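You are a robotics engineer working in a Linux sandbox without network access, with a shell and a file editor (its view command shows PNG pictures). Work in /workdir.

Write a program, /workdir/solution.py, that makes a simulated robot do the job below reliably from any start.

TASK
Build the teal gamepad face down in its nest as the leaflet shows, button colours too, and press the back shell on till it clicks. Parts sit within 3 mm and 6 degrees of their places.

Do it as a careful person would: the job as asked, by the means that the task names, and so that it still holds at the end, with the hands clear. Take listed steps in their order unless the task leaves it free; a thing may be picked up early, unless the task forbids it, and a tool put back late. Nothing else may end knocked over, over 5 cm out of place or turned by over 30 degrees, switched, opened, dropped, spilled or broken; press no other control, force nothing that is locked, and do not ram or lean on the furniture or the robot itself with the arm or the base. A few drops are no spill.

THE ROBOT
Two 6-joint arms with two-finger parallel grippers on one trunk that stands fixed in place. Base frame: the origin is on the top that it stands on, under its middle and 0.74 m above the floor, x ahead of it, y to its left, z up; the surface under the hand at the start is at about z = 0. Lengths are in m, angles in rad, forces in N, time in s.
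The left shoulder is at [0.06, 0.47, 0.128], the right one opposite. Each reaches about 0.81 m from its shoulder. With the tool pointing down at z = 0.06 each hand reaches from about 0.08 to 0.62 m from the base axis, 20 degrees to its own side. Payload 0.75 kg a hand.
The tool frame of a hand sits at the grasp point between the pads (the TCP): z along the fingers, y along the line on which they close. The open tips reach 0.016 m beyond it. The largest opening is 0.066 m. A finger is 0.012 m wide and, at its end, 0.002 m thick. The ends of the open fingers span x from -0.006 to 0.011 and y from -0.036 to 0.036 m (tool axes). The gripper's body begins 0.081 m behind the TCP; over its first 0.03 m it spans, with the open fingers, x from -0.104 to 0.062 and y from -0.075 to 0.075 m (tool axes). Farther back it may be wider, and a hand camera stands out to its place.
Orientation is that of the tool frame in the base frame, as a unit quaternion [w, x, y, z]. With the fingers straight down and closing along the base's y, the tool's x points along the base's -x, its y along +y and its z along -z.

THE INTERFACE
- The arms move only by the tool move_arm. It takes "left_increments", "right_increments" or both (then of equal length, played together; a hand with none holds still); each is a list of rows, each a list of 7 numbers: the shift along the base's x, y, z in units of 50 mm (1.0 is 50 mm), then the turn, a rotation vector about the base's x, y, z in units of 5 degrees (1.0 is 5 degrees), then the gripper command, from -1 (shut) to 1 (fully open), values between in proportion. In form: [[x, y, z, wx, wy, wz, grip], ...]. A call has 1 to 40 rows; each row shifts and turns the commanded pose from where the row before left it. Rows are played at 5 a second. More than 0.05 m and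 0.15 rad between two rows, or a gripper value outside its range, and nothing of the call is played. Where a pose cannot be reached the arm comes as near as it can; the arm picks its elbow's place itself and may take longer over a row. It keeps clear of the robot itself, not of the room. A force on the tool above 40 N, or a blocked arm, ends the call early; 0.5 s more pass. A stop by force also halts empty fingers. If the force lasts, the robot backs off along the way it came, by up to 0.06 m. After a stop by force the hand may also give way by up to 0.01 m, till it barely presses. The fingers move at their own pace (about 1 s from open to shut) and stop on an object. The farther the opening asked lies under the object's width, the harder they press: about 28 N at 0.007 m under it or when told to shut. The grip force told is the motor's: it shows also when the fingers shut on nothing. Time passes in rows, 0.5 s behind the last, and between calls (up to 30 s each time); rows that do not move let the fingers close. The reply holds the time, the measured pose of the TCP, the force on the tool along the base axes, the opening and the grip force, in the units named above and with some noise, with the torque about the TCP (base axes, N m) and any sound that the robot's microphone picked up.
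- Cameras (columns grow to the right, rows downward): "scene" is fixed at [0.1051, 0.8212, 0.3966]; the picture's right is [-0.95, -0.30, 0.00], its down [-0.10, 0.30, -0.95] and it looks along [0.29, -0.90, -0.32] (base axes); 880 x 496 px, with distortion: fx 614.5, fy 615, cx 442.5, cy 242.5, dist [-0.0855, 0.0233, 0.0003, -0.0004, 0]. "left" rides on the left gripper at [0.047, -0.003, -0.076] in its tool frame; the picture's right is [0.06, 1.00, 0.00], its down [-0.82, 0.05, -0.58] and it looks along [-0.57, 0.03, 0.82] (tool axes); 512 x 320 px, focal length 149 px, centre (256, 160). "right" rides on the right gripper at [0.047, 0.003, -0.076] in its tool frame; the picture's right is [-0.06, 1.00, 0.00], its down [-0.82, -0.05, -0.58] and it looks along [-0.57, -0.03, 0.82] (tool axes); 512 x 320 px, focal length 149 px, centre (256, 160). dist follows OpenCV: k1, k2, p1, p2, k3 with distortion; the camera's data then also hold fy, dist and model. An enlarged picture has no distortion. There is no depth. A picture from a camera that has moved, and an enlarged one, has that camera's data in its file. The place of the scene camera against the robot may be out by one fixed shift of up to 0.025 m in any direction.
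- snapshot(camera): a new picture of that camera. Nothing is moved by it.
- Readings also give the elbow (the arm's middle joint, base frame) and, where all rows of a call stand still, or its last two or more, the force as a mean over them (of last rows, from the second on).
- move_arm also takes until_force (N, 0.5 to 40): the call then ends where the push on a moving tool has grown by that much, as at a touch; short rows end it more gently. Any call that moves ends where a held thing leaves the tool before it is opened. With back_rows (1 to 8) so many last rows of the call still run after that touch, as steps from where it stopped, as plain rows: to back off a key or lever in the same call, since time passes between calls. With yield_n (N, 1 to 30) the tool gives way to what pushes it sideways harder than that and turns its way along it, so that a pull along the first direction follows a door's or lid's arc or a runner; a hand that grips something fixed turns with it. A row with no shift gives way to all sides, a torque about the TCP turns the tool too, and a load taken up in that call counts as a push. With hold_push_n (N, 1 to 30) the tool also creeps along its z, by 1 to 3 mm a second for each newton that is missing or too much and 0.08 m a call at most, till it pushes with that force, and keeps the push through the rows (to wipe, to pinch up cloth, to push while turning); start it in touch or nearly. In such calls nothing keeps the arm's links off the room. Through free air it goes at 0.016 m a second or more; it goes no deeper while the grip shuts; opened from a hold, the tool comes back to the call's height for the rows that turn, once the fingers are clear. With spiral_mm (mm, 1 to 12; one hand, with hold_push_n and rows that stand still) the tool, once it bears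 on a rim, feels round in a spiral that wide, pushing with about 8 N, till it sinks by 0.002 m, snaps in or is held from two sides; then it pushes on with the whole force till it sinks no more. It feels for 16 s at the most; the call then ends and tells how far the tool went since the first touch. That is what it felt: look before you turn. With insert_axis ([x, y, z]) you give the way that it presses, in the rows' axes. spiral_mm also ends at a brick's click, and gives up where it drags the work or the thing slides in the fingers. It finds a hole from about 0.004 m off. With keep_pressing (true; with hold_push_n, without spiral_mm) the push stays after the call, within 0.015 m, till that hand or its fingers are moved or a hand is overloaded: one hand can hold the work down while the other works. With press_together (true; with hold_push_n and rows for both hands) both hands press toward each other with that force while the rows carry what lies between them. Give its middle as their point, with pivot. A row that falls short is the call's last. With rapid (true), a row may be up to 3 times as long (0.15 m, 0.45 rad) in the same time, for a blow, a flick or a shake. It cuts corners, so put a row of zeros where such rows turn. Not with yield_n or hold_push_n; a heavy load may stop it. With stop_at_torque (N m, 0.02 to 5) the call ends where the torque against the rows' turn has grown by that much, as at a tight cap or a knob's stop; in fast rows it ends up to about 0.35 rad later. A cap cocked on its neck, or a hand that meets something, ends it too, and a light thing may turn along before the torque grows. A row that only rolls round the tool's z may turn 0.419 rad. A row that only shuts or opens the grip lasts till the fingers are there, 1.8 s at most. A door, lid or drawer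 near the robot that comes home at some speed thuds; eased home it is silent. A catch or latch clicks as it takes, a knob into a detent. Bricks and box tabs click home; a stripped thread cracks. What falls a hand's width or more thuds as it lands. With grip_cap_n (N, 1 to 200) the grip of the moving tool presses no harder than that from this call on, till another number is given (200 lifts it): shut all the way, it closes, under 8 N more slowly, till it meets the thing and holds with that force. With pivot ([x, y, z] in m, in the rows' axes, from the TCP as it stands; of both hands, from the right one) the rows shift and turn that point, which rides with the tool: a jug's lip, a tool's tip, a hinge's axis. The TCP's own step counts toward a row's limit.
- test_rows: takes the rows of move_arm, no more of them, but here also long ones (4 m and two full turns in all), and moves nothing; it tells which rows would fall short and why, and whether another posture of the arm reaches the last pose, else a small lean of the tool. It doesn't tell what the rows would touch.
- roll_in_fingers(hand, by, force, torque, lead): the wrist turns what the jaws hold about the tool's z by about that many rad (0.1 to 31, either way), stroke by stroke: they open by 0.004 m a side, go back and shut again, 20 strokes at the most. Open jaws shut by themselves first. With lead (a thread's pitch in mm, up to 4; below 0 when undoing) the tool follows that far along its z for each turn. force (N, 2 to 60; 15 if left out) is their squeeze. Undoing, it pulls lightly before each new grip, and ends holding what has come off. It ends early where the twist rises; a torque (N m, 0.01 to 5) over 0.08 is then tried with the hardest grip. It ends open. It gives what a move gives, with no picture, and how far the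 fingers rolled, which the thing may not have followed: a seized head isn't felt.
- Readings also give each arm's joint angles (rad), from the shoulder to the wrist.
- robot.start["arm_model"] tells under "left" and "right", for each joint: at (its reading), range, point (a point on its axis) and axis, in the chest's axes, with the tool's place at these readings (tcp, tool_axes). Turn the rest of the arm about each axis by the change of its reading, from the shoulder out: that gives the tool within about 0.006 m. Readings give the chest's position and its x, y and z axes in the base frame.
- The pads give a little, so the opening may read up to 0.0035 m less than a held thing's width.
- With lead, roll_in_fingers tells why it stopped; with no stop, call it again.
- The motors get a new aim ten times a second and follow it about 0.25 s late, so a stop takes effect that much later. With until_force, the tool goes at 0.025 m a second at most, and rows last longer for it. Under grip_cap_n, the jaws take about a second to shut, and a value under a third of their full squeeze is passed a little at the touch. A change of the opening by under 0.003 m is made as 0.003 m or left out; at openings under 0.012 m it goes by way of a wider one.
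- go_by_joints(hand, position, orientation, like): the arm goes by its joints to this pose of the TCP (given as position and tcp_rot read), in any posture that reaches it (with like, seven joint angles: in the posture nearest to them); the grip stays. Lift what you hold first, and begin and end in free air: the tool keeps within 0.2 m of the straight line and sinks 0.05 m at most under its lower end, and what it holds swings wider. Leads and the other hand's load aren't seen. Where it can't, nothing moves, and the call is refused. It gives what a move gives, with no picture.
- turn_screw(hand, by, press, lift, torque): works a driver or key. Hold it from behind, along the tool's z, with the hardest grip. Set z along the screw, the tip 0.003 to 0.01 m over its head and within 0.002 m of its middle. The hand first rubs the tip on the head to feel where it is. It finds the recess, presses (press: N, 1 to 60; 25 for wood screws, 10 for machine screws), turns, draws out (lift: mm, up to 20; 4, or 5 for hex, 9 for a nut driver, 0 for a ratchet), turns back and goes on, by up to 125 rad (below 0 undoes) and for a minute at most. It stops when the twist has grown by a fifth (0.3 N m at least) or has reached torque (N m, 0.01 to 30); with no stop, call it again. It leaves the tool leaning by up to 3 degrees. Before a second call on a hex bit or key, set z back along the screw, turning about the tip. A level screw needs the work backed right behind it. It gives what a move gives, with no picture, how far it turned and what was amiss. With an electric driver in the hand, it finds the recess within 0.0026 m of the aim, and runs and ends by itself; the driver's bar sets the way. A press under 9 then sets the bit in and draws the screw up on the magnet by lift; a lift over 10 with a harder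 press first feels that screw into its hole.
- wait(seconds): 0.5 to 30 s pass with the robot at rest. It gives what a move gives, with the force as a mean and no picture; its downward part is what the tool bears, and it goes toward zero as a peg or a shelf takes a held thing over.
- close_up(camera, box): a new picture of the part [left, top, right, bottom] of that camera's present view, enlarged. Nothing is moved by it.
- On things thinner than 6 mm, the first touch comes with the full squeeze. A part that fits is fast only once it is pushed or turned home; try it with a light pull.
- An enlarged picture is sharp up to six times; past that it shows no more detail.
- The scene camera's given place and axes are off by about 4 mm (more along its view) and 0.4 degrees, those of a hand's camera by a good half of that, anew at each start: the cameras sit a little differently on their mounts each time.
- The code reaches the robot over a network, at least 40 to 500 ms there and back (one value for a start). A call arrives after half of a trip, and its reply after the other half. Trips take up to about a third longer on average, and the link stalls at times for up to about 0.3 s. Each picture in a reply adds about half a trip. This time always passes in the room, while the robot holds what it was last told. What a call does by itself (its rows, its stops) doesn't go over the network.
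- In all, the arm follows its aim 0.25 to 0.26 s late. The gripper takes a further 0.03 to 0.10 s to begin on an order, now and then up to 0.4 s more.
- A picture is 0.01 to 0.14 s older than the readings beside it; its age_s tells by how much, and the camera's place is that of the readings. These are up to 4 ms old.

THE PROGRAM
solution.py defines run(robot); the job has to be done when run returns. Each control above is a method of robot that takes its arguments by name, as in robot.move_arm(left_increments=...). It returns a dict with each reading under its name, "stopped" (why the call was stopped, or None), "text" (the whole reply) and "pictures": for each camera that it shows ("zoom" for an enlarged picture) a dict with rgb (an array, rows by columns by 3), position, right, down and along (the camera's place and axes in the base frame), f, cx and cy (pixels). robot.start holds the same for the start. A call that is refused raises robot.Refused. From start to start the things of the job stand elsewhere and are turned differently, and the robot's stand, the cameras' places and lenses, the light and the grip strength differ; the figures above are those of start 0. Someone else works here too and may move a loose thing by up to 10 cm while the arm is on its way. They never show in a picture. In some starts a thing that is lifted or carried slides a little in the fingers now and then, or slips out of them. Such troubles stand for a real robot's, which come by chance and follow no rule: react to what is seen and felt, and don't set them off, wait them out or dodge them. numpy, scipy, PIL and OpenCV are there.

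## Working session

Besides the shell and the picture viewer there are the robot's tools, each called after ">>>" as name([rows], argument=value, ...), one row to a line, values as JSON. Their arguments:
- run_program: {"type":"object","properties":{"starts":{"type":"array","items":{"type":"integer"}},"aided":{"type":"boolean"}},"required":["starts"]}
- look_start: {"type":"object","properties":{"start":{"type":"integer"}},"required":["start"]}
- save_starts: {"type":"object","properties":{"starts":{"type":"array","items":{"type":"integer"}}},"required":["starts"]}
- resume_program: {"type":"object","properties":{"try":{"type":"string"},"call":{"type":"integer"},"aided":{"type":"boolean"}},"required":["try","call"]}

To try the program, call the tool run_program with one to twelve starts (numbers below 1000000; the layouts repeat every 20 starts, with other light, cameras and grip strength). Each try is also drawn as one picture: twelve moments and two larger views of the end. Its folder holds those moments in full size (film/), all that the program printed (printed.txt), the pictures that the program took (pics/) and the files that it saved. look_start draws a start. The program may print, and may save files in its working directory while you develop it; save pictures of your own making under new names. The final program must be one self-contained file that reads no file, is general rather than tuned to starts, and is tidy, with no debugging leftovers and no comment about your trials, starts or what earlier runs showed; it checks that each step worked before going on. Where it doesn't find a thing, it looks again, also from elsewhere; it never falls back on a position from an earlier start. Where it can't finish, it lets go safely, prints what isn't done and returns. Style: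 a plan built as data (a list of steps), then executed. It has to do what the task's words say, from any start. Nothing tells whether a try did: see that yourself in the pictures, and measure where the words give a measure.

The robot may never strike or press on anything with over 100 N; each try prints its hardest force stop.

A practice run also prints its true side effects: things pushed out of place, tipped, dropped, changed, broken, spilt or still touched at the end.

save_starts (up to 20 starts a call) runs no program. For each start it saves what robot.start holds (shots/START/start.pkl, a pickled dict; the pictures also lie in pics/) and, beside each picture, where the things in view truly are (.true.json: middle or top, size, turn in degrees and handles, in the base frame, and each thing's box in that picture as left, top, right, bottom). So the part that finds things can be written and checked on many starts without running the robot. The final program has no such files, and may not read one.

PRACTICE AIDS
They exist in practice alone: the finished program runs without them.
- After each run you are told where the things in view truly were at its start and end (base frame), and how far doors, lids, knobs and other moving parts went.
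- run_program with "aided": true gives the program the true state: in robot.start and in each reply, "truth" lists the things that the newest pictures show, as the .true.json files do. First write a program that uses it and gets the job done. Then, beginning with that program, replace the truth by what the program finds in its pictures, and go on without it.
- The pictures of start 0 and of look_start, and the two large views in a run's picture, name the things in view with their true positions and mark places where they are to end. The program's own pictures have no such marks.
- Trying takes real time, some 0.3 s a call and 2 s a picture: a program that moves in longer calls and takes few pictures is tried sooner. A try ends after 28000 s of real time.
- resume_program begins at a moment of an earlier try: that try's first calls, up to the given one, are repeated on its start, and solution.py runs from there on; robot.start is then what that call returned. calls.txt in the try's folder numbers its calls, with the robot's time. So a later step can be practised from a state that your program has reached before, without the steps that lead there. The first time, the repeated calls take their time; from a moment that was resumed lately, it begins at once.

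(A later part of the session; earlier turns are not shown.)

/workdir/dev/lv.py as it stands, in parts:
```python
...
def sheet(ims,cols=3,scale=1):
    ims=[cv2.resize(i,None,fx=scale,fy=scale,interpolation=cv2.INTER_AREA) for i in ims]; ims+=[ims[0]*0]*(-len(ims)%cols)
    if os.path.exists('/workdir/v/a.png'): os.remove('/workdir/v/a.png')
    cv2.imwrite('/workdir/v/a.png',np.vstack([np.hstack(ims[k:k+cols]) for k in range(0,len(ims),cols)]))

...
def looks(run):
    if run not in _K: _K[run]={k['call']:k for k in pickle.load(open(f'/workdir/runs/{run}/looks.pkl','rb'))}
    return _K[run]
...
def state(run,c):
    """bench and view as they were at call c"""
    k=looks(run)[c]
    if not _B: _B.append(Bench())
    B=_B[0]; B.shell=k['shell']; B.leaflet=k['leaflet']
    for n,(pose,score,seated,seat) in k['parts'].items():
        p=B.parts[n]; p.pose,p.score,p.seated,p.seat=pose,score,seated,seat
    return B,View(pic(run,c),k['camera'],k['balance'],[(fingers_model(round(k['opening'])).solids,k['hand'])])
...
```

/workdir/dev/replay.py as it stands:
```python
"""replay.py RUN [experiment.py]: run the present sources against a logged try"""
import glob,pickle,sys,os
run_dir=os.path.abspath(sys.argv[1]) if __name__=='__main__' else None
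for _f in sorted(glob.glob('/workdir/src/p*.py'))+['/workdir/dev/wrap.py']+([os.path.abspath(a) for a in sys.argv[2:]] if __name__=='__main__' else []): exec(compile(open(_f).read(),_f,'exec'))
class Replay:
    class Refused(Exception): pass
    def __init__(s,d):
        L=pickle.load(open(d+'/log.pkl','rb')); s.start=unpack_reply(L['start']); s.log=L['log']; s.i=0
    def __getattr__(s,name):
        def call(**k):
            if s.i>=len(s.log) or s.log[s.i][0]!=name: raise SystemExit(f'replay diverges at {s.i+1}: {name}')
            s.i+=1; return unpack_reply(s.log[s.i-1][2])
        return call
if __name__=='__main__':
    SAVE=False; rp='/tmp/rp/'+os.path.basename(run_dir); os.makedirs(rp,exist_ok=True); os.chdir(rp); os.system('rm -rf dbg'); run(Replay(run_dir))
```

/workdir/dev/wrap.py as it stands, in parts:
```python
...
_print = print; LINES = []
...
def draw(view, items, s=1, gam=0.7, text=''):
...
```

>>> run_program(starts=[42,47,49,50,55,5,11,14,17,18])

```text
start 42: the program ran to its end; ended at 761 s after 427 calls; force stops 0; side effects: none; picture: runs/021_start42/film.png
truly, at the start (base frame, m): red pad button middle [0.361, -0.175, 0.013], turned 95.0 degrees; yellow pad button middle [0.333, -0.237, 0.013], turned 2.0 degrees; blue pad button middle [0.449, -0.082, 0.007], turned 93.0 degrees; green pad button middle [0.36, -0.071, 0.013], turned 58.0 degrees; direction cross middle [0.218, 0.032, 0.014], turned -52.0 degrees; contact pad middle [0.255, 0.09, 0.016], turned -90.0 degrees; contact pad middle [0.255, 0.15, 0.016], turned -90.0 degrees; main board middle [0.38, -0.285, 0.022], turned -90.0 degrees; flat battery middle [0.314, -0.301, 0.011], turned -155.0 degrees; upright rumble motor middle [0.423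, -0.147, 0.017], turned -12.0 degrees; upright rumble motor middle [0.162, -0.148, 0.014], turned -10.0 degrees; teal back shell middle [0.366, 0.095, 0.015], turned -90.0 degrees; front shell middle [0.278, -0.1, 0.032], turned -90.0 degrees; grey work board middle [0.3, -0.1, 0.022], turned -90.0 degrees; teal gamepad leaflet middle [0.571, -0.105, 0.133], turned -90.0 degrees; blue jack plug middle [0.388, -0.526, 0.006], turned -90.0 degrees
truly, at the end (base frame, m): red pad button middle [0.315, -0.051, 0.025], turned 56.0 degrees; yellow pad button middle [0.302, -0.038, 0.025], turned 83.0 degrees; green pad button middle [0.302, -0.064, 0.025], turned 162.0 degrees; direction cross middle [0.302, -0.147, 0.026], turned -90.0 degrees; contact pad middle [0.301, -0.146, 0.033], turned -90.0 degrees; contact pad middle [0.302, -0.051, 0.033], turned -52.0 degrees; main board middle [0.381, -0.284, 0.022], turned -90.0 degrees; flat battery middle [0.315, -0.301, 0.011], turned -155.0 degrees; upright rumble motor middle [0.251, -0.034, 0.038], turned -88.0 degrees; upright rumble motor middle [0.163, -0.148, 0.014], turned -10.0 degrees; teal back shell middle [0.367, 0.095, 0.015], turned -90.0 degrees; yellow cloth middle [0.249, 0.452, 0.023], its own corners [[0.247, 0.458, 0.001], [0.219, 0.357, 0.001], [0.232, 0.427, 0.06], [0.27, 0.57, 0.001]], 22% lying open; blue jack plug middle [0.388, -0.526, 0.006], turned -90.0 degrees; yellow jack plug middle [0.416, -0.544, 0.006], turned -90.0 degrees; white jack plug middle [0.445, -0.562, 0.006], turned -90.0 degrees; front shell middle [0.279, -0.099, 0.032], turned -90.0 degrees
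[38] The leaflet shows: {'far': 'red', 'left': 'yellow', 'near': 'blue', 'right': 'green'}
[358] Trouble: the right motor is no longer where it was.
[367] Trouble: the right motor is no longer where it was.
[376] Trouble: the right motor is no longer where it was.
[385] Trouble: the right motor is no longer where it was.
[395] Trouble: the right motor is no longer where it was.
[406] Trouble: the right motor is no longer where it was.
[417] Trouble: the right motor is no longer where it was.
[426] Trouble: the right motor is no longer where it was.
[426] Not done: install right motor; install main board; install battery; install back shell; press home back shell
[427] sim 761 real 1073 cpu 135

start 47: the program ran to its end; ended at 1053 s after 538 calls; force stops 0; side effects: none; picture: runs/021_start47/film.png
truly, at the start (base frame, m): red pad button middle [0.492, 0.068, 0.007], turned -128.0 degrees; yellow pad button middle [0.382, -0.228, 0.013], turned 131.0 degrees; blue pad button middle [0.5, -0.159, 0.006], turned -49.0 degrees; green pad button middle [0.397, -0.152, 0.013], turned 1.0 degrees; direction cross middle [0.358, 0.28, 0.008], turned -101.0 degrees; contact pad middle [0.305, 0.14, 0.016], turned -90.0 degrees; contact pad middle [0.305, 0.2, 0.016], turned -90.0 degrees; main board middle [0.43, -0.235, 0.022], turned -90.0 degrees; flat battery middle [0.468, -0.079, 0.011], turned -19.0 degrees; upright rumble motor middle [0.357, -0.161, 0.017], turned -104.0 degrees; upright rumble motor middle [0.175, -0.1, 0.011], turned 78.0 degrees; teal back shell middle [0.416, 0.145, 0.015], turned -90.0 degrees; front shell middle [0.328, -0.05, 0.032], turned -90.0 degrees; grey work board middle [0.35, -0.05, 0.022],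 turned -90.0 degrees; teal gamepad leaflet middle [0.615, -0.05, 0.133], turned -90.0 degrees; blue jack plug middle [0.438, -0.476, 0.006], turned -90.0 degrees
truly, at the end (base frame, m): red pad button middle [0.366, 0.0, 0.025], turned -124.0 degrees; yellow pad button middle [0.353, 0.013, 0.025], turned -146.0 degrees; green pad button middle [0.353, -0.013, 0.025], turned 11.0 degrees; direction cross middle [0.353, -0.096, 0.026], turned 180.0 degrees; contact pad middle [0.353, -0.096, 0.033], turned -167.0 degrees; contact pad middle [0.353, 0.0, 0.033], turned -37.0 degrees; main board middle [0.347, -0.048, 0.026], turned -90.0 degrees; upright rumble motor middle [0.302, -0.113, 0.038], turned -91.0 degrees; teal back shell middle [0.331, -0.047, 0.044], turned -90.0 degrees; yellow cloth middle [0.299, 0.502, 0.023], its own corners [[0.297, 0.508, 0.001], [0.269, 0.407, 0.001], [0.282, 0.477, 0.06], [0.32, 0.62, 0.001]], 22% lying open; blue jack plug middle [0.438, -0.476, 0.006], turned -90.0 degrees; blue patch lead middle [0.304, -0.578, 0.002]; yellow patch lead middle [0.329, -0.578, 0.002]; white patch lead middle [0.354, -0.578, 0.002]; yellow jack plug middle [0.466, -0.494, 0.006], turned -90.0 degrees; red patch lead middle [0.381, -0.578, 0.002]
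[38] The leaflet shows: {'far': 'red', 'left': 'yellow', 'near': 'blue', 'right': 'green'}
[537] The back shell has clicked home.
[538] sim 1053 real 1464 cpu 136

start 49: the program ran to its end; ended at 1120 s after 601 calls; force stops 0; side effects: none; picture: runs/021_start49/film.png
truly, at the start (base frame, m): red pad button middle [0.472, 0.043, 0.013], turned -84.0 degrees; yellow pad button middle [0.424, -0.003, 0.013], turned -163.0 degrees; blue pad button middle [0.419, -0.229, 0.013], turned 128.0 degrees; green pad button middle [0.405, 0.033, 0.013], turned -167.0 degrees; direction cross middle [0.233, -0.025, 0.014], turned 58.0 degrees; contact pad middle [0.305, 0.14, 0.016], turned -90.0 degrees; contact pad middle [0.305, 0.2, 0.016], turned -90.0 degrees; main board middle [0.496, -0.25, 0.013], turned -98.0 degrees; flat battery middle [0.367, -0.237, 0.011], turned -15.0 degrees; upright rumble motor middle [0.345, -0.185, 0.017], turned -90.0 degrees; upright rumble motor middle [0.242, -0.265, 0.017], turned 155.0 degrees; teal back shell middle [0.416, 0.145, 0.015], turned -90.0 degrees; front shell middle [0.328, -0.05, 0.032], turned -90.0 degrees; grey work board middle [0.35, -0.05, 0.022], turned -90.0 degrees; teal gamepad leaflet middle [0.619, 0.05, 0.133], turned -89.0 degrees; blue jack plug middle [0.438, -0.476, 0.006], turned -90.0 degrees
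truly, at the end (base frame, m): red pad button middle [0.367, -0.001, 0.025], turned -32.0 degrees; blue pad button middle [0.341, -0.001, 0.025], turned 101.0 degrees; green pad button middle [0.354, -0.014, 0.025], turned -127.0 degrees; direction cross middle [0.354, -0.097, 0.026], turned 0.0 degrees; contact pad middle [0.354, -0.098, 0.033], turned -165.0 degrees; contact pad middle [0.354, -0.001, 0.033], turned -39.0 degrees; main board middle [0.348, -0.049, 0.026], turned -90.0 degrees; flat battery middle [0.343, -0.05, 0.042], turned -90.0 degrees; upright rumble motor middle [0.303, 0.016, 0.038], turned -88.0 degrees; teal back shell middle [0.332, -0.049, 0.044], turned -90.0 degrees; yellow cloth middle [0.299, 0.501, 0.023], its own corners [[0.298, 0.508, 0.001], [0.269, 0.407, 0.001], [0.282, 0.477, 0.06], [0.32, 0.619, 0.001]], 22% lying open; blue jack plug middle [0.438, -0.476, 0.006], turned -90.0 degrees; blue patch lead middle [0.303, -0.578, 0.002]; yellow patch lead middle [0.328, -0.578, 0.002]; white patch lead middle [0.354, -0.578, 0.002]; yellow jack plug middle [0.466, -0.494, 0.006], turned -90.0 degrees
[39] The leaflet shows: {'far': 'red', 'left': 'yellow', 'near': 'blue', 'right': 'green'}
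[494] Trouble: the left arm was stopped in row 3 (left hand): the held thing left the tool.
[600] The back shell has clicked home.
[601] sim 1120 real 1627 cpu 135

start 50: the program ran to its end; ended at 836 s after 412 calls; force stops 0; side effects: none; picture: runs/021_start50/film.png
truly, at the start (base frame, m): red pad button middle [0.356, -0.135, 0.013], turned -173.0 degrees; yellow pad button middle [0.429, -0.013, 0.013], turned -35.0 degrees; blue pad button middle [0.405, 0.022, 0.013], turned 149.0 degrees; green pad button middle [0.37, -0.217, 0.013], turned -75.0 degrees; direction cross middle [0.354, 0.29, 0.008], turned 39.0 degrees; contact pad middle [0.305, 0.14, 0.016], turned -90.0 degrees; contact pad middle [0.305, 0.2, 0.016], turned -90.0 degrees; main board middle [0.446, -0.237, 0.022], turned -90.0 degrees; flat battery middle [0.345, -0.265, 0.011], turned -90.0 degrees; upright rumble motor middle [0.385, -0.176, 0.017], turned -102.0 degrees; upright rumble motor middle [0.21, -0.073, 0.013], turned 8.0 degrees; teal back shell middle [0.416, 0.145, 0.015], turned -90.0 degrees; front shell middle [0.328, -0.05, 0.032], turned -90.0 degrees; grey work board middle [0.35, -0.05, 0.022], turned -90.0 degrees; blue jack plug middle [0.438, -0.476, 0.006], turned -90.0 degrees; teal gamepad leaflet middle [0.6, -0.007, 0.133], turned -91.0 degrees
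truly, at the end (base frame, m): yellow pad button middle [0.351, 0.011, 0.025], turned -97.0 degrees; blue pad button middle [0.338, -0.002, 0.025], turned -167.0 degrees; green pad button middle [0.351, -0.015, 0.025], turned 3.0 degrees; direction cross middle [0.352, -0.097, 0.026], turned 0.0 degrees; contact pad middle [0.352, -0.098, 0.033], turned -178.0 degrees; contact pad middle [0.351, -0.002, 0.033], turned -42.0 degrees; main board middle [0.447, -0.237, 0.022], turned -90.0 degrees; flat battery middle [0.345, -0.265, 0.011], turned -90.0 degrees; upright rumble motor middle [0.385, -0.176, 0.017], turned -102.0 degrees; upright rumble motor middle [0.211, -0.073, 0.014], turned 10.0 degrees; teal back shell middle [0.416, 0.145, 0.015], turned -90.0 degrees; yellow cloth middle [0.299, 0.501, 0.023], its own corners [[0.298, 0.508, 0.001], [0.269, 0.407, 0.001], [0.282, 0.477, 0.06], [0.32, 0.619, 0.001]], 22% lying open; blue jack plug middle [0.438, -0.476, 0.006], turned -90.0 degrees; blue patch lead middle [0.303, -0.578, 0.002]; yellow patch lead middle [0.328, -0.578, 0.002]; white patch lead middle [0.354, -0.578, 0.002]
[38] The leaflet shows: {'far': 'red', 'left': 'yellow', 'near': 'blue', 'right': 'green'}
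[352] Trouble: the left motor is no longer where it was.
[359] Trouble: the left motor is no longer where it was.
[366] Trouble: the left motor is no longer where it was.
[377] Trouble: the left motor is no longer where it was.
[386] Trouble: the left motor is no longer where it was.
[395] Trouble: the left motor is no longer where it was.
[402] Trouble: the left motor is no longer where it was.
[411] Trouble: the left motor is no longer where it was.
[411] Not done: install left motor; install right motor; install main board; install battery; install back shell; press home back shell
[412] sim 836 real 1161 cpu 146

start 55: the program ran to its end; ended at 1131 s after 636 calls; force stops 0; side effects: none; picture: runs/021_start55/film.png
truly, at the start (base frame, m): red pad button middle [0.445, -0.063, 0.007], turned 9.0 degrees; yellow pad button middle [0.445, 0.049, 0.007], turned -8.0 degrees; blue pad button middle [0.416, -0.192, 0.013], turned 56.0 degrees; green pad button middle [0.423, -0.019, 0.013], turned 36.0 degrees; direction cross middle [0.228, 0.04, 0.014], turned -180.0 degrees; contact pad middle [0.255, 0.09, 0.016], turned -90.0 degrees; contact pad middle [0.255, 0.15, 0.016], turned -90.0 degrees; main board middle [0.38, -0.285, 0.022], turned -90.0 degrees; flat battery middle [0.295, -0.287, 0.011], turned 170.0 degrees; upright rumble motor middle [0.45, -0.127, 0.011], turned 89.0 degrees; upright rumble motor middle [0.234, -0.262, 0.017], turned -139.0 degrees; teal back shell middle [0.366, 0.095, 0.015], turned -90.0 degrees; front shell middle [0.278, -0.1, 0.032], turned -90.0 degrees; grey work board middle [0.3, -0.1, 0.022], turned -90.0 degrees; teal gamepad leaflet middle [0.565, -0.1, 0.133], turned -90.0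 degrees; yellow cloth middle [0.249, 0.452, 0.023], its own corners [[0.247, 0.458, 0.001], [0.219, 0.357, 0.001], [0.232, 0.427, 0.06], [0.27, 0.57, 0.001]], 22% lying open
truly, at the end (base frame, m): yellow pad button middle [0.304, -0.038, 0.025], turned -115.0 degrees; blue pad button middle [0.29, -0.051, 0.025], turned 34.0 degrees; direction cross middle [0.303, -0.147, 0.026], turned -180.0 degrees; contact pad middle [0.304, -0.147, 0.033], turned -165.0 degrees; contact pad middle [0.304, -0.051, 0.033], turned -107.0 degrees; main board middle [0.297, -0.099, 0.026], turned -90.0 degrees; flat battery middle [0.293, -0.099, 0.042], turned -90.0 degrees; upright rumble motor middle [0.253, -0.164, 0.038], turned -93.0 degrees; teal back shell middle [0.281, -0.099, 0.044], turned -90.0 degrees; yellow cloth middle [0.249, 0.452, 0.023], its own corners [[0.247, 0.458, 0.001], [0.219, 0.357, 0.001], [0.232, 0.427, 0.06], [0.27, 0.57, 0.001]], 22% lying open; blue jack plug middle [0.388, -0.526, 0.006], turned -90.0 degrees; yellow jack plug middle [0.416, -0.544, 0.006], turned -90.0 degrees; front shell middle [0.281, -0.099, 0.032], turned -90.0 degrees; blue patch lead middle [0.254, -0.628, 0.002]; yellow patch lead middle [0.279, -0.628, 0.002]; white patch lead middle [0.304, -0.628, 0.002]
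[38] The leaflet shows: {'far': 'red', 'left': 'yellow', 'near': 'blue', 'right': 'green'}
[264] Trouble: the cross does not go into its place.
[635] The back shell has clicked home.
[636] sim 1130 real 1557 cpu 124

start 5: the program ran to its end; ended at 844 s after 471 calls; force stops 0; side effects: none; picture: runs/021_start5/film.png
truly, at the start (base frame, m): red pad button middle [0.336, -0.232, 0.013], turned 151.0 degrees; yellow pad button middle [0.4, -0.113, 0.013], turned 50.0 degrees; blue pad button middle [0.475, -0.102, 0.013], turned -117.0 degrees; green pad button middle [0.358, -0.191, 0.013], turned -78.0 degrees; direction cross middle [0.235, 0.029, 0.014], turned -62.0 degrees; contact pad middle [0.305, 0.09, 0.016], turned -90.0 degrees; contact pad middle [0.305, 0.15, 0.016], turned -90.0 degrees; main board middle [0.43, -0.285, 0.022], turned -90.0 degrees; flat battery middle [0.356, -0.314, 0.011], turned -113.0 degrees; upright rumble motor middle [0.493, -0.236, 0.013], turned -134.0 degrees; upright rumble motor middle [0.238, -0.332, 0.017], turned -168.0 degrees; teal back shell middle [0.416, 0.095, 0.015], turned -90.0 degrees; front shell middle [0.328, -0.1, 0.032], turned -90.0 degrees; grey work board middle [0.35, -0.1, 0.022], turned -90.0 degrees; teal gamepad leaflet middle [0.622, -0.082, 0.133], turned -89.0 degrees; blue jack plug middle [0.438, -0.526, 0.006], turned -90.0 degrees
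truly, at the end (base frame, m): red pad button middle [0.366, -0.05, 0.025], turned 101.0 degrees; yellow pad button middle [0.353, -0.037, 0.025], turned -71.0 degrees; green pad button middle [0.353, -0.063, 0.025], turned -93.0 degrees; direction cross middle [0.353, -0.146, 0.026], turned 180.0 degrees; contact pad middle [0.353, -0.147, 0.033], turned -147.0 degrees; contact pad middle [0.353, -0.05, 0.033], turned -110.0 degrees; main board middle [0.347, -0.098, 0.026], turned -90.0 degrees; flat battery middle [0.342, -0.099, 0.042], turned -90.0 degrees; teal back shell middle [0.33, -0.098, 0.044], turned -90.0 degrees; yellow cloth middle [0.299, 0.451, 0.023], its own corners [[0.298, 0.458, 0.001], [0.269, 0.357, 0.001], [0.282, 0.427, 0.06], [0.32, 0.569, 0.001]], 22% lying open; blue jack plug middle [0.438, -0.526, 0.006], turned -90.0 degrees; blue patch lead middle [0.303, -0.628, 0.002]; yellow patch lead middle [0.328, -0.628, 0.002]; front shell middle [0.33, -0.098, 0.032], turned -90.0 degrees; yellow jack plug middle [0.466, -0.544, 0.006], turned -90.0 degrees; white patch lead middle [0.354, -0.628, 0.002]
[38] The leaflet shows: {'far': 'red', 'left': 'yellow', 'near': 'blue', 'right': 'green'}
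[470] The back shell has clicked home.
[471] sim 843 real 1257 cpu 111

start 11: the program ran to its end; ended at 1245 s after 598 calls; force stops 0; side effects: none; picture: runs/021_start11/film.png
truly, at the start (base frame, m): red pad button middle [0.495, -0.146, 0.007], turned 149.0 degrees; yellow pad button middle [0.339, -0.215, 0.013], turned 143.0 degrees; blue pad button middle [0.396, -0.061, 0.013], turned -23.0 degrees; green pad button middle [0.375, -0.178, 0.013], turned 26.0 degrees; direction cross middle [0.374, 0.319, 0.008], turned 79.0 degrees; contact pad middle [0.305, 0.14, 0.016], turned -90.0 degrees; contact pad middle [0.305, 0.2, 0.016], turned -90.0 degrees; main board middle [0.43, -0.235, 0.022], turned -90.0 degrees; flat battery middle [0.428, -0.129, 0.011], turned -167.0 degrees; upright rumble motor middle [0.489, -0.082, 0.014], turned 111.0 degrees; upright rumble motor middle [0.237, -0.194, 0.017], turned -76.0 degrees; teal back shell middle [0.416, 0.145, 0.015], turned -90.0 degrees; front shell middle [0.328, -0.05, 0.032], turned -90.0 degrees; grey work board middle [0.35, -0.05, 0.022], turned -90.0 degrees; teal gamepad leaflet middle [0.615, -0.05, 0.133], turned -90.0 degrees; blue jack plug middle [0.438, -0.476, 0.006], turned -90.0 degrees
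truly, at the end (base frame, m): yellow pad button middle [0.352, 0.011, 0.025], turned -171.0 degrees; blue pad button middle [0.338, -0.002, 0.025], turned -16.0 degrees; green pad button middle [0.352, -0.015, 0.025], turned 97.0 degrees; direction cross middle [0.352, -0.097, 0.026], turned 0.0 degrees; contact pad middle [0.351, -0.097, 0.033], turned -145.0 degrees; contact pad middle [0.351, -0.002, 0.033], turned -109.0 degrees; main board middle [0.384, -0.229, 0.028], turned -126.0 degrees; flat battery middle [0.428, -0.129, 0.011], turned -167.0 degrees; upright rumble motor middle [0.301, 0.016, 0.038], turned -90.0 degrees; upright rumble motor middle [0.3, -0.114, 0.038], turned -89.0 degrees; teal back shell middle [0.416, 0.145, 0.015], turned -90.0 degrees; yellow cloth middle [0.299, 0.502, 0.023], its own corners [[0.297, 0.508, 0.001], [0.269, 0.407, 0.001], [0.282, 0.477, 0.06], [0.32, 0.62, 0.001]], 22% lying open; blue jack plug middle [0.438, -0.476, 0.006], turned -90.0 degrees; blue patch lead middle [0.304, -0.578, 0.002]; yellow patch lead middle [0.329, -0.578, 0.002]; white patch lead middle [0.354, -0.578, 0.002]
[38] The leaflet shows: {'far': 'red', 'left': 'yellow', 'near': 'blue', 'right': 'green'}
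[446] Trouble: the main board is no longer where it was.
[495] Trouble: the main board is no longer where it was.
[506] Trouble: the main board is no longer where it was.
[516] Trouble: the main board is no longer where it was.
[527] Trouble: the main board is no longer where it was.
[576] Trouble: the main board is no longer where it was.
[587] Trouble: the main board is no longer where it was.
[597] Trouble: the main board is no longer where it was.
[597] Not done: install main board; install battery; install back shell; press home back shell
[598] sim 1245 real 1571 cpu 251

start 14: the program ran to its end; ended at 917 s after 547 calls; force stops 0; side effects: none; picture: runs/021_start14/film.png
truly, at the start (base frame, m): red pad button middle [0.282, 0.074, 0.013], turned -120.0 degrees; yellow pad button middle [0.366, -0.264, 0.013], turned -162.0 degrees; blue pad button middle [0.426, -0.037, 0.013], turned -79.0 degrees; green pad button middle [0.438, 0.023, 0.007], turned 44.0 degrees; direction cross middle [0.199, 0.172, 0.014], turned -34.0 degrees; contact pad middle [0.255, 0.14, 0.016], turned -90.0 degrees; contact pad middle [0.255, 0.2, 0.016], turned -90.0 degrees; main board middle [0.417, -0.267, 0.022], turned 91.0 degrees; flat battery middle [0.426, -0.13, 0.011], turned 19.0 degrees; upright rumble motor middle [0.319, -0.17, 0.017], turned -5.0 degrees; upright rumble motor middle [0.207, -0.199, 0.017], turned -57.0 degrees; teal back shell middle [0.366, 0.145, 0.015], turned -90.0 degrees; front shell middle [0.278, -0.05, 0.032], turned -90.0 degrees; grey work board middle [0.3, -0.05, 0.022], turned -90.0 degrees; teal gamepad leaflet middle [0.567, -0.038, 0.133], turned -91.0 degrees; yellow cloth middle [0.249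, 0.502, 0.023], its own corners [[0.247, 0.508, 0.001], [0.219, 0.407, 0.001], [0.232, 0.477, 0.06], [0.27, 0.62, 0.001]], 22% lying open
truly, at the end (base frame, m): red pad button middle [0.317, -0.002, 0.025], turned -56.0 degrees; yellow pad button middle [0.304, 0.011, 0.025], turned -7.0 degrees; blue pad button middle [0.291, -0.002, 0.025], turned -109.0 degrees; direction cross middle [0.304, -0.098, 0.026], turned -180.0 degrees; contact pad middle [0.304, -0.098, 0.033], turned -170.0 degrees; contact pad middle [0.304, -0.002, 0.033], turned -31.0 degrees; main board middle [0.298, -0.05, 0.026], turned -90.0 degrees; flat battery middle [0.293, -0.05, 0.042], turned -90.0 degrees; upright rumble motor middle [0.253, 0.015, 0.038], turned -90.0 degrees; teal back shell middle [0.281, -0.05, 0.044], turned -90.0 degrees; yellow cloth middle [0.249, 0.502, 0.023], its own corners [[0.247, 0.508, 0.001], [0.219, 0.407, 0.001], [0.232, 0.477, 0.06], [0.27, 0.62, 0.001]], 22% lying open; blue jack plug middle [0.388, -0.476, 0.006], turned -90.0 degrees; yellow jack plug middle [0.416, -0.494, 0.006], turned -90.0 degrees; blue patch lead middle [0.254, -0.578, 0.002]; yellow patch lead middle [0.279, -0.578, 0.002]; white patch lead middle [0.304, -0.578, 0.002]
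[38] The leaflet shows: {'far': 'red', 'left': 'yellow', 'near': 'blue', 'right': 'green'}
[405] Trouble: the right arm was stopped in row 5 (right hand): the held thing left the tool.
[546] The back shell has clicked home.
[547] sim 917 real 1340 cpu 131

start 17: the program ran to its end; ended at 785 s after 425 calls; force stops 0; side effects: none; picture: runs/021_start17/film.png
truly, at the start (base frame, m): red pad button middle [0.495, 0.023, 0.007], turned -41.0 degrees; yellow pad button middle [0.383, -0.173, 0.013], turned 50.0 degrees; blue pad button middle [0.49, -0.045, 0.007], turned -126.0 degrees; green pad button middle [0.413, -0.061, 0.013], turned 102.0 degrees; direction cross middle [0.252, 0.13, 0.014], turned 0.0 degrees; contact pad middle [0.305, 0.09, 0.016], turned -90.0 degrees; contact pad middle [0.305, 0.15, 0.016], turned -90.0 degrees; main board middle [0.43, -0.285, 0.022], turned -90.0 degrees; flat battery middle [0.347, -0.243, 0.011], turned -96.0 degrees; upright rumble motor middle [0.49, -0.296, 0.013], turned 135.0 degrees; upright rumble motor middle [0.325, -0.341, 0.017], turned 35.0 degrees; teal back shell middle [0.416, 0.095, 0.015], turned -90.0 degrees; front shell middle [0.328, -0.1, 0.032], turned -90.0 degrees; grey work board middle [0.35, -0.1, 0.022], turned -90.0 degrees; teal gamepad leaflet middle [0.615, -0.1, 0.133], turned -90.0 degrees; yellow cloth middle [0.299, 0.451, 0.023], its own corners [[0.298, 0.458, 0.001], [0.269, 0.357, 0.001], [0.282, 0.427, 0.06], [0.32, 0.569, 0.001]], 22% lying open
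truly, at the end (base frame, m): red pad button middle [0.365, -0.052, 0.025], turned -34.0 degrees; green pad button middle [0.352, -0.065, 0.025], turned -171.0 degrees; direction cross middle [0.352, -0.147, 0.026], turned -90.0 degrees; contact pad middle [0.353, -0.148, 0.033], turned -131.0 degrees; contact pad middle [0.353, -0.051, 0.033], turned -52.0 degrees; main board middle [0.431, -0.285, 0.022], turned -90.0 degrees; flat battery middle [0.348, -0.243, 0.011], turned -96.0 degrees; upright rumble motor middle [0.489, -0.296, 0.014], turned 132.0 degrees; upright rumble motor middle [0.326, -0.341, 0.017], turned 35.0 degrees; teal back shell middle [0.417, 0.095, 0.015], turned -90.0 degrees; yellow cloth middle [0.299, 0.451, 0.023], its own corners [[0.298, 0.458, 0.001], [0.269, 0.357, 0.001], [0.282, 0.427, 0.06], [0.32, 0.569, 0.001]], 22% lying open; blue jack plug middle [0.438, -0.526, 0.006], turned -90.0 degrees; front shell middle [0.329, -0.1, 0.032], turned -90.0 degrees; blue patch lead middle [0.303, -0.628, 0.002]; yellow patch lead middle [0.328, -0.628, 0.002]; yellow jack plug middle [0.466, -0.544, 0.006], turned -90.0 degrees
[38] The leaflet shows: {'far': 'red', 'left': 'yellow', 'near': 'blue', 'right': 'green'}
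[198] Trouble: the fingers do not get around the cross.
[362] Trouble: the left motor is no longer where it was.
[371] Trouble: the left motor is no longer where it was.
[382] Trouble: the left motor is no longer where it was.
[392] Trouble: the left motor is no longer where it was.
[401] Trouble: the left motor is no longer where it was.
[408] Trouble: the left motor is no longer where it was.
[415] Trouble: the left motor is no longer where it was.
[424] Trouble: the left motor is no longer where it was.
[424] Not done: install left motor; install right motor; install main board; install battery; install back shell; press home back shell
[425] sim 784 real 1152 cpu 145

start 18: the program ran to its end; ended at 858 s after 566 calls; force stops 0; side effects: none; picture: runs/021_start18/film.png
truly, at the start (base frame, m): red pad button middle [0.491, -0.119, 0.007], turned -10.0 degrees; yellow pad button middle [0.432, -0.068, 0.013], turned -150.0 degrees; blue pad button middle [0.478, -0.157, 0.013], turned -131.0 degrees; green pad button middle [0.38, -0.13, 0.013], turned -6.0 degrees; direction cross middle [0.247, 0.133, 0.014], turned 42.0 degrees; contact pad middle [0.305, 0.14, 0.016], turned -90.0 degrees; contact pad middle [0.305, 0.2, 0.016], turned -90.0 degrees; main board middle [0.43, -0.235, 0.022], turned -90.0 degrees; flat battery middle [0.345, -0.265, 0.011], turned -90.0 degrees; upright rumble motor middle [0.345, -0.185, 0.017], turned -90.0 degrees; upright rumble motor middle [0.254, -0.165, 0.017], turned 35.0 degrees; teal back shell middle [0.416, 0.145, 0.015], turned -90.0 degrees; front shell middle [0.328, -0.05, 0.032], turned -90.0 degrees; grey work board middle [0.35, -0.05, 0.022], turned -90.0 degrees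; teal gamepad leaflet middle [0.621, -0.101, 0.133], turned -91.0 degrees; blue jack plug middle [0.438, -0.476, 0.006], turned -90.0 degrees
truly, at the end (base frame, m): green pad button middle [0.354, -0.013, 0.025], turned -34.0 degrees; direction cross middle [0.353, -0.096, 0.026], turned 0.0 degrees; contact pad middle [0.352, -0.096, 0.033], turned -164.0 degrees; contact pad middle [0.353, 0.0, 0.033], turned -36.0 degrees; main board middle [0.347, -0.048, 0.026], turned -90.0 degrees; flat battery middle [0.343, -0.049, 0.042], turned -90.0 degrees; upright rumble motor middle [0.302, -0.113, 0.038], turned -92.0 degrees; upright rumble motor middle [0.302, 0.017, 0.038], turned -91.0 degrees; teal back shell middle [0.331, -0.048, 0.044], turned -90.0 degrees; yellow cloth middle [0.299, 0.502, 0.023], its own corners [[0.297, 0.508, 0.001], [0.269, 0.407, 0.001], [0.282, 0.477, 0.06], [0.32, 0.62, 0.001]], 22% lying open; blue jack plug middle [0.438, -0.476, 0.006], turned -90.0 degrees; blue patch lead middle [0.304, -0.578, 0.002]; yellow patch lead middle [0.329, -0.578, 0.002]; white patch lead middle [0.354, -0.578, 0.002]; red patch lead middle [0.381, -0.578, 0.002]; green patch lead middle [0.408, -0.578, 0.002]
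[38] The leaflet shows: {'far': 'red', 'left': 'yellow', 'near': 'blue', 'right': 'green'}
[565] The back shell has clicked home.
[566] sim 858 real 1314 cpu 134
```

```bash
cd /workdir; awk '/===== right motor/{f=1} f' runs/021_start42/dev.txt | head -24 | cut -c1-200; echo; awk '/===== left motor/{f=1} f' runs/021_start50/dev.txt | head -24| cut -c1-200; echo; awk '/===== left motor/{f=1} f' runs/021_start17/dev.txt | head -24| cut -c1-200
```

```text
[349 551s] ===== right motor
[355 563s] located [ 149.9 -147.7    3.8] tilt 0.0 yaw 82.1 s0.69
[355 563s] plan right final c1.0 w22 o34.0 pick az 127 lean -5 put az 44 lean -5 q3 2.06
[358 569s]   approach q0.26 n220 [ 1.2 -0.3 -0.6  0.  -0.1 -0.9] 
[358 569s] >>> Trouble: the right motor is no longer where it was.
[360 572s]   see_shell q1.00 n268 [ 0.6  1.1  0.  -0.1 -0.  -0.1] 
[360 572s] ===== right motor
[364 580s] located [ 149.8 -147.2    3.4] tilt 0.1 yaw 82.3 s0.74
[364 580s] plan right final c1.0 w22 o34.0 pick az 127 lean -5 put az 44 lean -5 q3 2.05
[367 588s]   approach q0.34 n219 [ 0.2 -0.6  0.1  0.  -0.   0.1] 
[367 588s] >>> Trouble: the right motor is no longer where it was.
[369 593s]   see_shell q0.97 n261 [-0.8 -1.2  0.2 -0.1 -0.   0. ] 
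[369 593s] ===== right motor
[373 605s] located [ 153.  -147.     2.5] tilt 9.8 yaw 82.0 s0.74
[373 605s] plan right final c2.8 w22 o34.0 pick az 172 lean -11 put az 89 lean -20 q3 2.24
[376 614s]   approach q0.35 n212 [ 1.1 -0.6  0.5  0.8 -0.8 -0.5] 
[376 614s] >>> Trouble: the right motor is no longer where it was.
[378 618s]   see_shell q1.00 n258 [-0.2 -0.1 -0.5 -0.1 -0.1  0. ] 
[378 618s] ===== right motor
[382 631s] located [ 152.  -148.8    1.5] tilt 8.9 yaw 80.0 s0.72
[382 631s] plan right final c2.2 w22 o34.0 pick az 125 lean -7 put az 44 lean -15 q3 2.20
[385 638s]   approach q0.31 n217 [-0.3 -0.5 -0.7 -0.3  0.5  1. ] 
[385 638s] >>> Trouble: the right motor is no longer where it was.
[387 646s]   see_shell q1.00 n260 [ 0.7 -0.   0.5 -0.2 -0.1 -0. ] 

[347 675s] ===== left motor
[349 678s] located [207.6 -74.1   5.6] tilt 0.1 yaw 99.5 s0.79
[349 678s] plan right final c1.1 w22 o34.0 pick az 55 lean -0 put az -45 lean -0 q3 1.04
[352 686s]   approach q0.39 n229 [ 0.8 -1.4  0.1 -0.  -0.   2. ] 
[352 686s] >>> Trouble: the left motor is no longer where it was.
[354 689s]   see_shell q1.00 n267 [ 0.4 -0.2  0.1  0.1  0.   0. ] 
[354 689s] ===== left motor
[356 693s] located [211.1 -75.1   2.8] tilt 7.0 yaw 105.8 s0.75
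[356 693s] plan right final c1.4 w22 o34.0 pick az 31 lean -7 put az -75 lean -0 q3 1.05
[359 700s]   approach q0.45 n215 [-0.4 -0.4  1.3 -2.1 -0.2 -1.1] 
[359 700s] >>> Trouble: the left motor is no longer where it was.
[361 703s]   see_shell q0.96 n267 [-0.  -0.   0.2  0.  -0.  -0. ] 
[361 703s] ===== left motor
[363 708s] located [211.2 -74.8   0.3] tilt 4.9 yaw 107.4 s0.71
[363 708s] plan right final c1.4 w22 o34.0 pick az 78 lean 5 put az -30 lean -0 q3 1.03
[366 715s]   approach q0.47 n224 [-0.1 -0.2  0.9 -0.1 -1.3 -2. ] 
[366 715s] >>> Trouble: the left motor is no longer where it was.
[368 719s]   see_shell q1.00 n269 [-0.3  0.2  0.3  0.2  0.1  0.1] 
[368 719s] ===== left motor
[374 740s] located [208.8 -72.4   4.2] tilt 0.1 yaw 87.0 s0.68
[374 740s] plan right final c1.3 w22 o34.0 pick az 162 lean -5 put az 75 lean -5 q3 1.13
[377 748s]   approach q0.32 n211 [ 2.2 -1.6 -1.1  0.1 -0.1  0.1] 
[377 748s] >>> Trouble: the left motor is no longer where it was.
[379 752s]   see_shell q0.98 n261 [ 0.2 -0.2  0.1 -0.1  0.3 -0. ] 

[355 589s] ===== left motor
[359 598s] located [ 494.  -296.9   -0.4] tilt 0.0 yaw -137.9 s0.76
[359 598s] plan right final c1.9 w22 o34.0 pick az -48 lean -10 put az 89 lean -10 q3 1.48
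[362 605s]   approach q0.38 n217 [ 0.   0.1  0.6 -0.   0.1 -0.5] 
[362 605s] >>> Trouble: the left motor is no longer where it was.
[364 609s]   see_shell q0.99 n266 [-0.1 -0.7  0.  -0.1 -0.1  0. ] 
[364 609s] ===== left motor
[368 618s] located [ 494.2 -297.     0.6] tilt 0.0 yaw -138.3 s0.73
[368 618s] plan right final c2.3 w22 o34.0 pick az -48 lean -15 put az 89 lean -15 q3 1.57
[371 625s]   approach q0.36 n216 [ 0.2  0.3  0.  -0.   0.1  0. ] 
[371 625s] >>> Trouble: the left motor is no longer where it was.
[373 628s]   see_shell q1.00 n273 [ 0.7 -0.7  0.1 -0.4  0.1  0. ] 
[373 628s] ===== left motor
[379 646s] located [ 493.1 -297.2   -1.8] tilt 4.5 yaw -139.0 s0.67
[379 646s] plan right final c4.0 w22 o34.0 pick az 161 lean 3 put az -61 lean 5 q3 1.39
[382 654s]   approach q0.35 n231 [-2.8  0.2  0.   0.4 -0.9 -1.6] 
[382 654s] >>> Trouble: the left motor is no longer where it was.
[384 659s]   see_shell q1.00 n252 [-0.5  0.8  0.1  0.1 -0.1 -0.1] 
[384 659s] ===== left motor
[388 670s] located [ 494.2 -296.4    0.5] tilt 0.0 yaw -138.5 s0.75
[388 670s] plan right final c2.7 w22 o34.0 pick az 176 lean -0 put az -46 lean -0 q3 1.32
[392 687s]   approach q0.40 n222 [-2.3 -0.2  0.   0.   0.   1.1] 
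[392 687s] >>> Trouble: the left motor is no longer where it was.
[394 690s]   see_shell q0.91 n256 [-0.   0.2 -0.2  0.   0.3 -0. ] 
```

```bash
cd /workdir; awk '/===== main board/{f=1} f' runs/021_start11/dev.txt | head -70 | cut -c1-200
```

```text
[403 730s] ===== main board
[409 742s] not confirmed [ 427. -229.   22.]
[443 819s] located [ 374.4 -217.3   32.5] tilt 79.7 yaw 129.1 s0.74
[443 819s] plan right final c6.2 w54.6 o66.0 pick az -36 lean -55 put az -180 lean 25 q3 1.54
[446 830s]   approach q0.25 n260 [-0.6 -0.2 -0.1 -2.4  0.7  0.4] 
[446 830s] >>> Trouble: the main board is no longer where it was.
[448 833s]   see_shell q0.96 n247 [-0.6 -0.3  0.2 -0.2 -0.1  0.1] 
[448 833s] ===== main board
[454 847s] not confirmed [ 382. -223.   31.]
[492 931s] located [ 374.1 -218.    29.4] tilt 80.3 yaw 142.0 s0.61
[492 931s] plan right final c6.6 w54.6 o66.0 pick az -36 lean -55 put az -180 lean 25 q3 1.55
[495 943s]   approach q0.44 n260 [-0.6  0.5 -1.1 -0.3 -0.1 -0.2] 
[495 943s] >>> Trouble: the main board is no longer where it was.
[497 947s]   see_shell q0.97 n263 [ 0.   0.3  0.  -0.1 -0.1  0.1] 
[497 947s] ===== main board
[503 960s] located [ 374.  -218.    29.2] tilt 80.4 yaw 145.0 s0.56
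[503 960s] plan right final c6.5 w54.6 o66.0 pick az -36 lean -55 put az -180 lean 25 q3 1.55
[506 972s]   approach q0.46 n260 [-0.7  0.5 -0.6  0.2 -0.3 -0.2] 
[506 972s] >>> Trouble: the main board is no longer where it was.
[508 976s]   see_shell q1.00 n264 [ 0.7 -0.7  0.2 -0.3  0.1  0.1] 
[508 976s] ===== main board
[514 990s] located [ 375.6 -220.1   30.2] tilt 84.8 yaw -176.9 s0.68
[514 990s] plan right final c10.4 w54.6 o66.0 pick az -36 lean -55 put az -180 lean 30 q3 1.59
[516 1000s]   approach q0.17 n260 [-2.4  2.6 -0.   1.  -1.5  0.6] 
[516 1000s] >>> Trouble: the main board is no longer where it was.
[518 1005s]   see_shell q0.99 n267 [-0.5  0.3  0.2 -0.2  0.  -0.1] 
[518 1005s] ===== main board
[524 1019s] located [ 374.3 -218.1   29.7] tilt 80.4 yaw 145.8 s0.61
[524 1019s] plan right final c7.3 w54.6 o66.0 pick az -36 lean -55 put az -180 lean 25 q3 1.55
[527 1031s]   approach q0.45 n260 [-0.8  0.8 -1.1  0.3 -0.5 -0.2] 
[527 1031s] >>> Trouble: the main board is no longer where it was.
[529 1036s]   see_shell q1.00 n266 [-0.2  0.2  0.2 -0.1  0.2  0. ] 
[529 1036s] ===== main board
[535 1053s] not confirmed [ 382. -224.   28.]
[573 1170s] located [ 375.1 -220.3   30.9] tilt 86.4 yaw 143.4 s0.62
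[573 1170s] plan right final c11.5 w54.6 o66.0 pick az -36 lean -56 put az -180 lean 30 q3 1.59
[576 1182s]   approach q0.26 n260 [-5.4  3.  -0.9  1.   1.2 -0.3] 
[576 1182s] >>> Trouble: the main board is no longer where it was.
[578 1187s]   see_shell q0.99 n263 [-0.   0.5 -0.   0.  -0.1 -0.1] 
[578 1187s] ===== main board
[584 1200s] located [ 374.1 -218.4   29.8] tilt 80.6 yaw 144.8 s0.64
[584 1200s] plan right final c8.8 w54.6 o66.0 pick az -36 lean -56 put az -180 lean 25 q3 1.54
[587 1212s]   approach q0.44 n260 [-0.8  1.1 -1.3  0.2 -0.2 -0.2] 
[587 1212s] >>> Trouble: the main board is no longer where it was.
[589 1216s]   see_shell q0.98 n257 [-0.1 -0.2 -0.1 -0.1 -0.1  0.1] 
[589 1216s] ===== main board
[595 1229s] located [ 375.2 -220.8   29. ] tilt 86.7 yaw -153.1 s0.59
[595 1229s] plan right RELAY [ 426. -230.   32.] c9.4 w54.6 o66.0 pick az -36 lean -52 put az -180 lean 35 q3 2.12
[597 1239s]   approach q0.10 n260 [-0.3  0.8 -0.   0.2 -1.1  0.5] 
[597 1239s] >>> Trouble: the main board is no longer where it was.
[597 1239s] >>> Not done: install main board; install battery; install back shell; press home back shell
[598 1245s] >>> sim 1245 real 1571 cpu 251
```

```bash
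cd /workdir/dev; cat > dvm.py <<'E'
"""dvm.py COLS RUN:call[_k] ... raw with prefix r"""
from lv import *
from replay import _print
ims=[]
for a in sys.argv[2:]:
    run,c=a.split(':'); run=run if '_' in run else [d for d in sorted(os.listdir('/workdir/runs')) if d.endswith('start'+run)][-1]
    raw=c[0]=='r'; c=c.lstrip('r'); c,k=(c.split('_')+['0'])[:2]; c=int(c)
    f=f'/workdir/runs/{run}/dbg/{c:04d}_{k}.jpg'
    if os.path.exists(f) and not raw: ims.append(cv2.imread(f))
    elif c in looks(run): B,v=state(run,c); ims.append(draw(v,[],text=str(c)))
    else: _print('no',c)
sheet(ims,int(sys.argv[1]))
E
python3 dvm.py 3 42:355 42:358 42:r358 50:349 50:352 50:r352 17:359 17:362 17:r362
```

```text
(no output)
```

View /workdir/v/a.png

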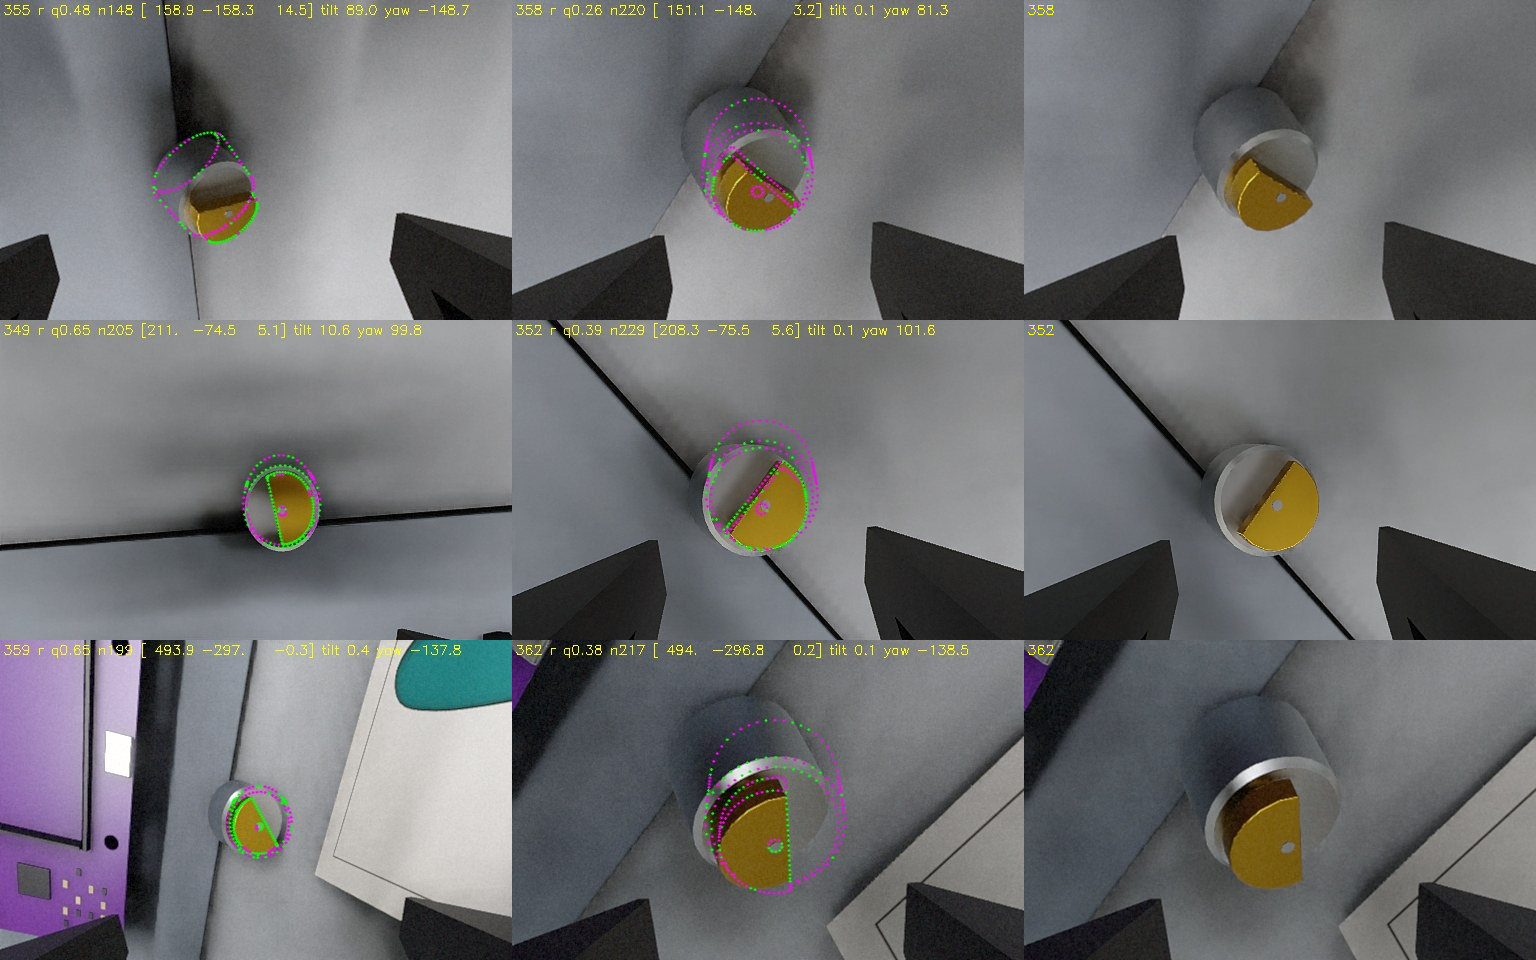

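```bash
cd /workdir/dev; python3 dvm.py 3 11:r405 11:r407 11:r409 11:r443 11:r446 11:495 11:r503 11:r514 11:r516
```

```text
(no output)
```

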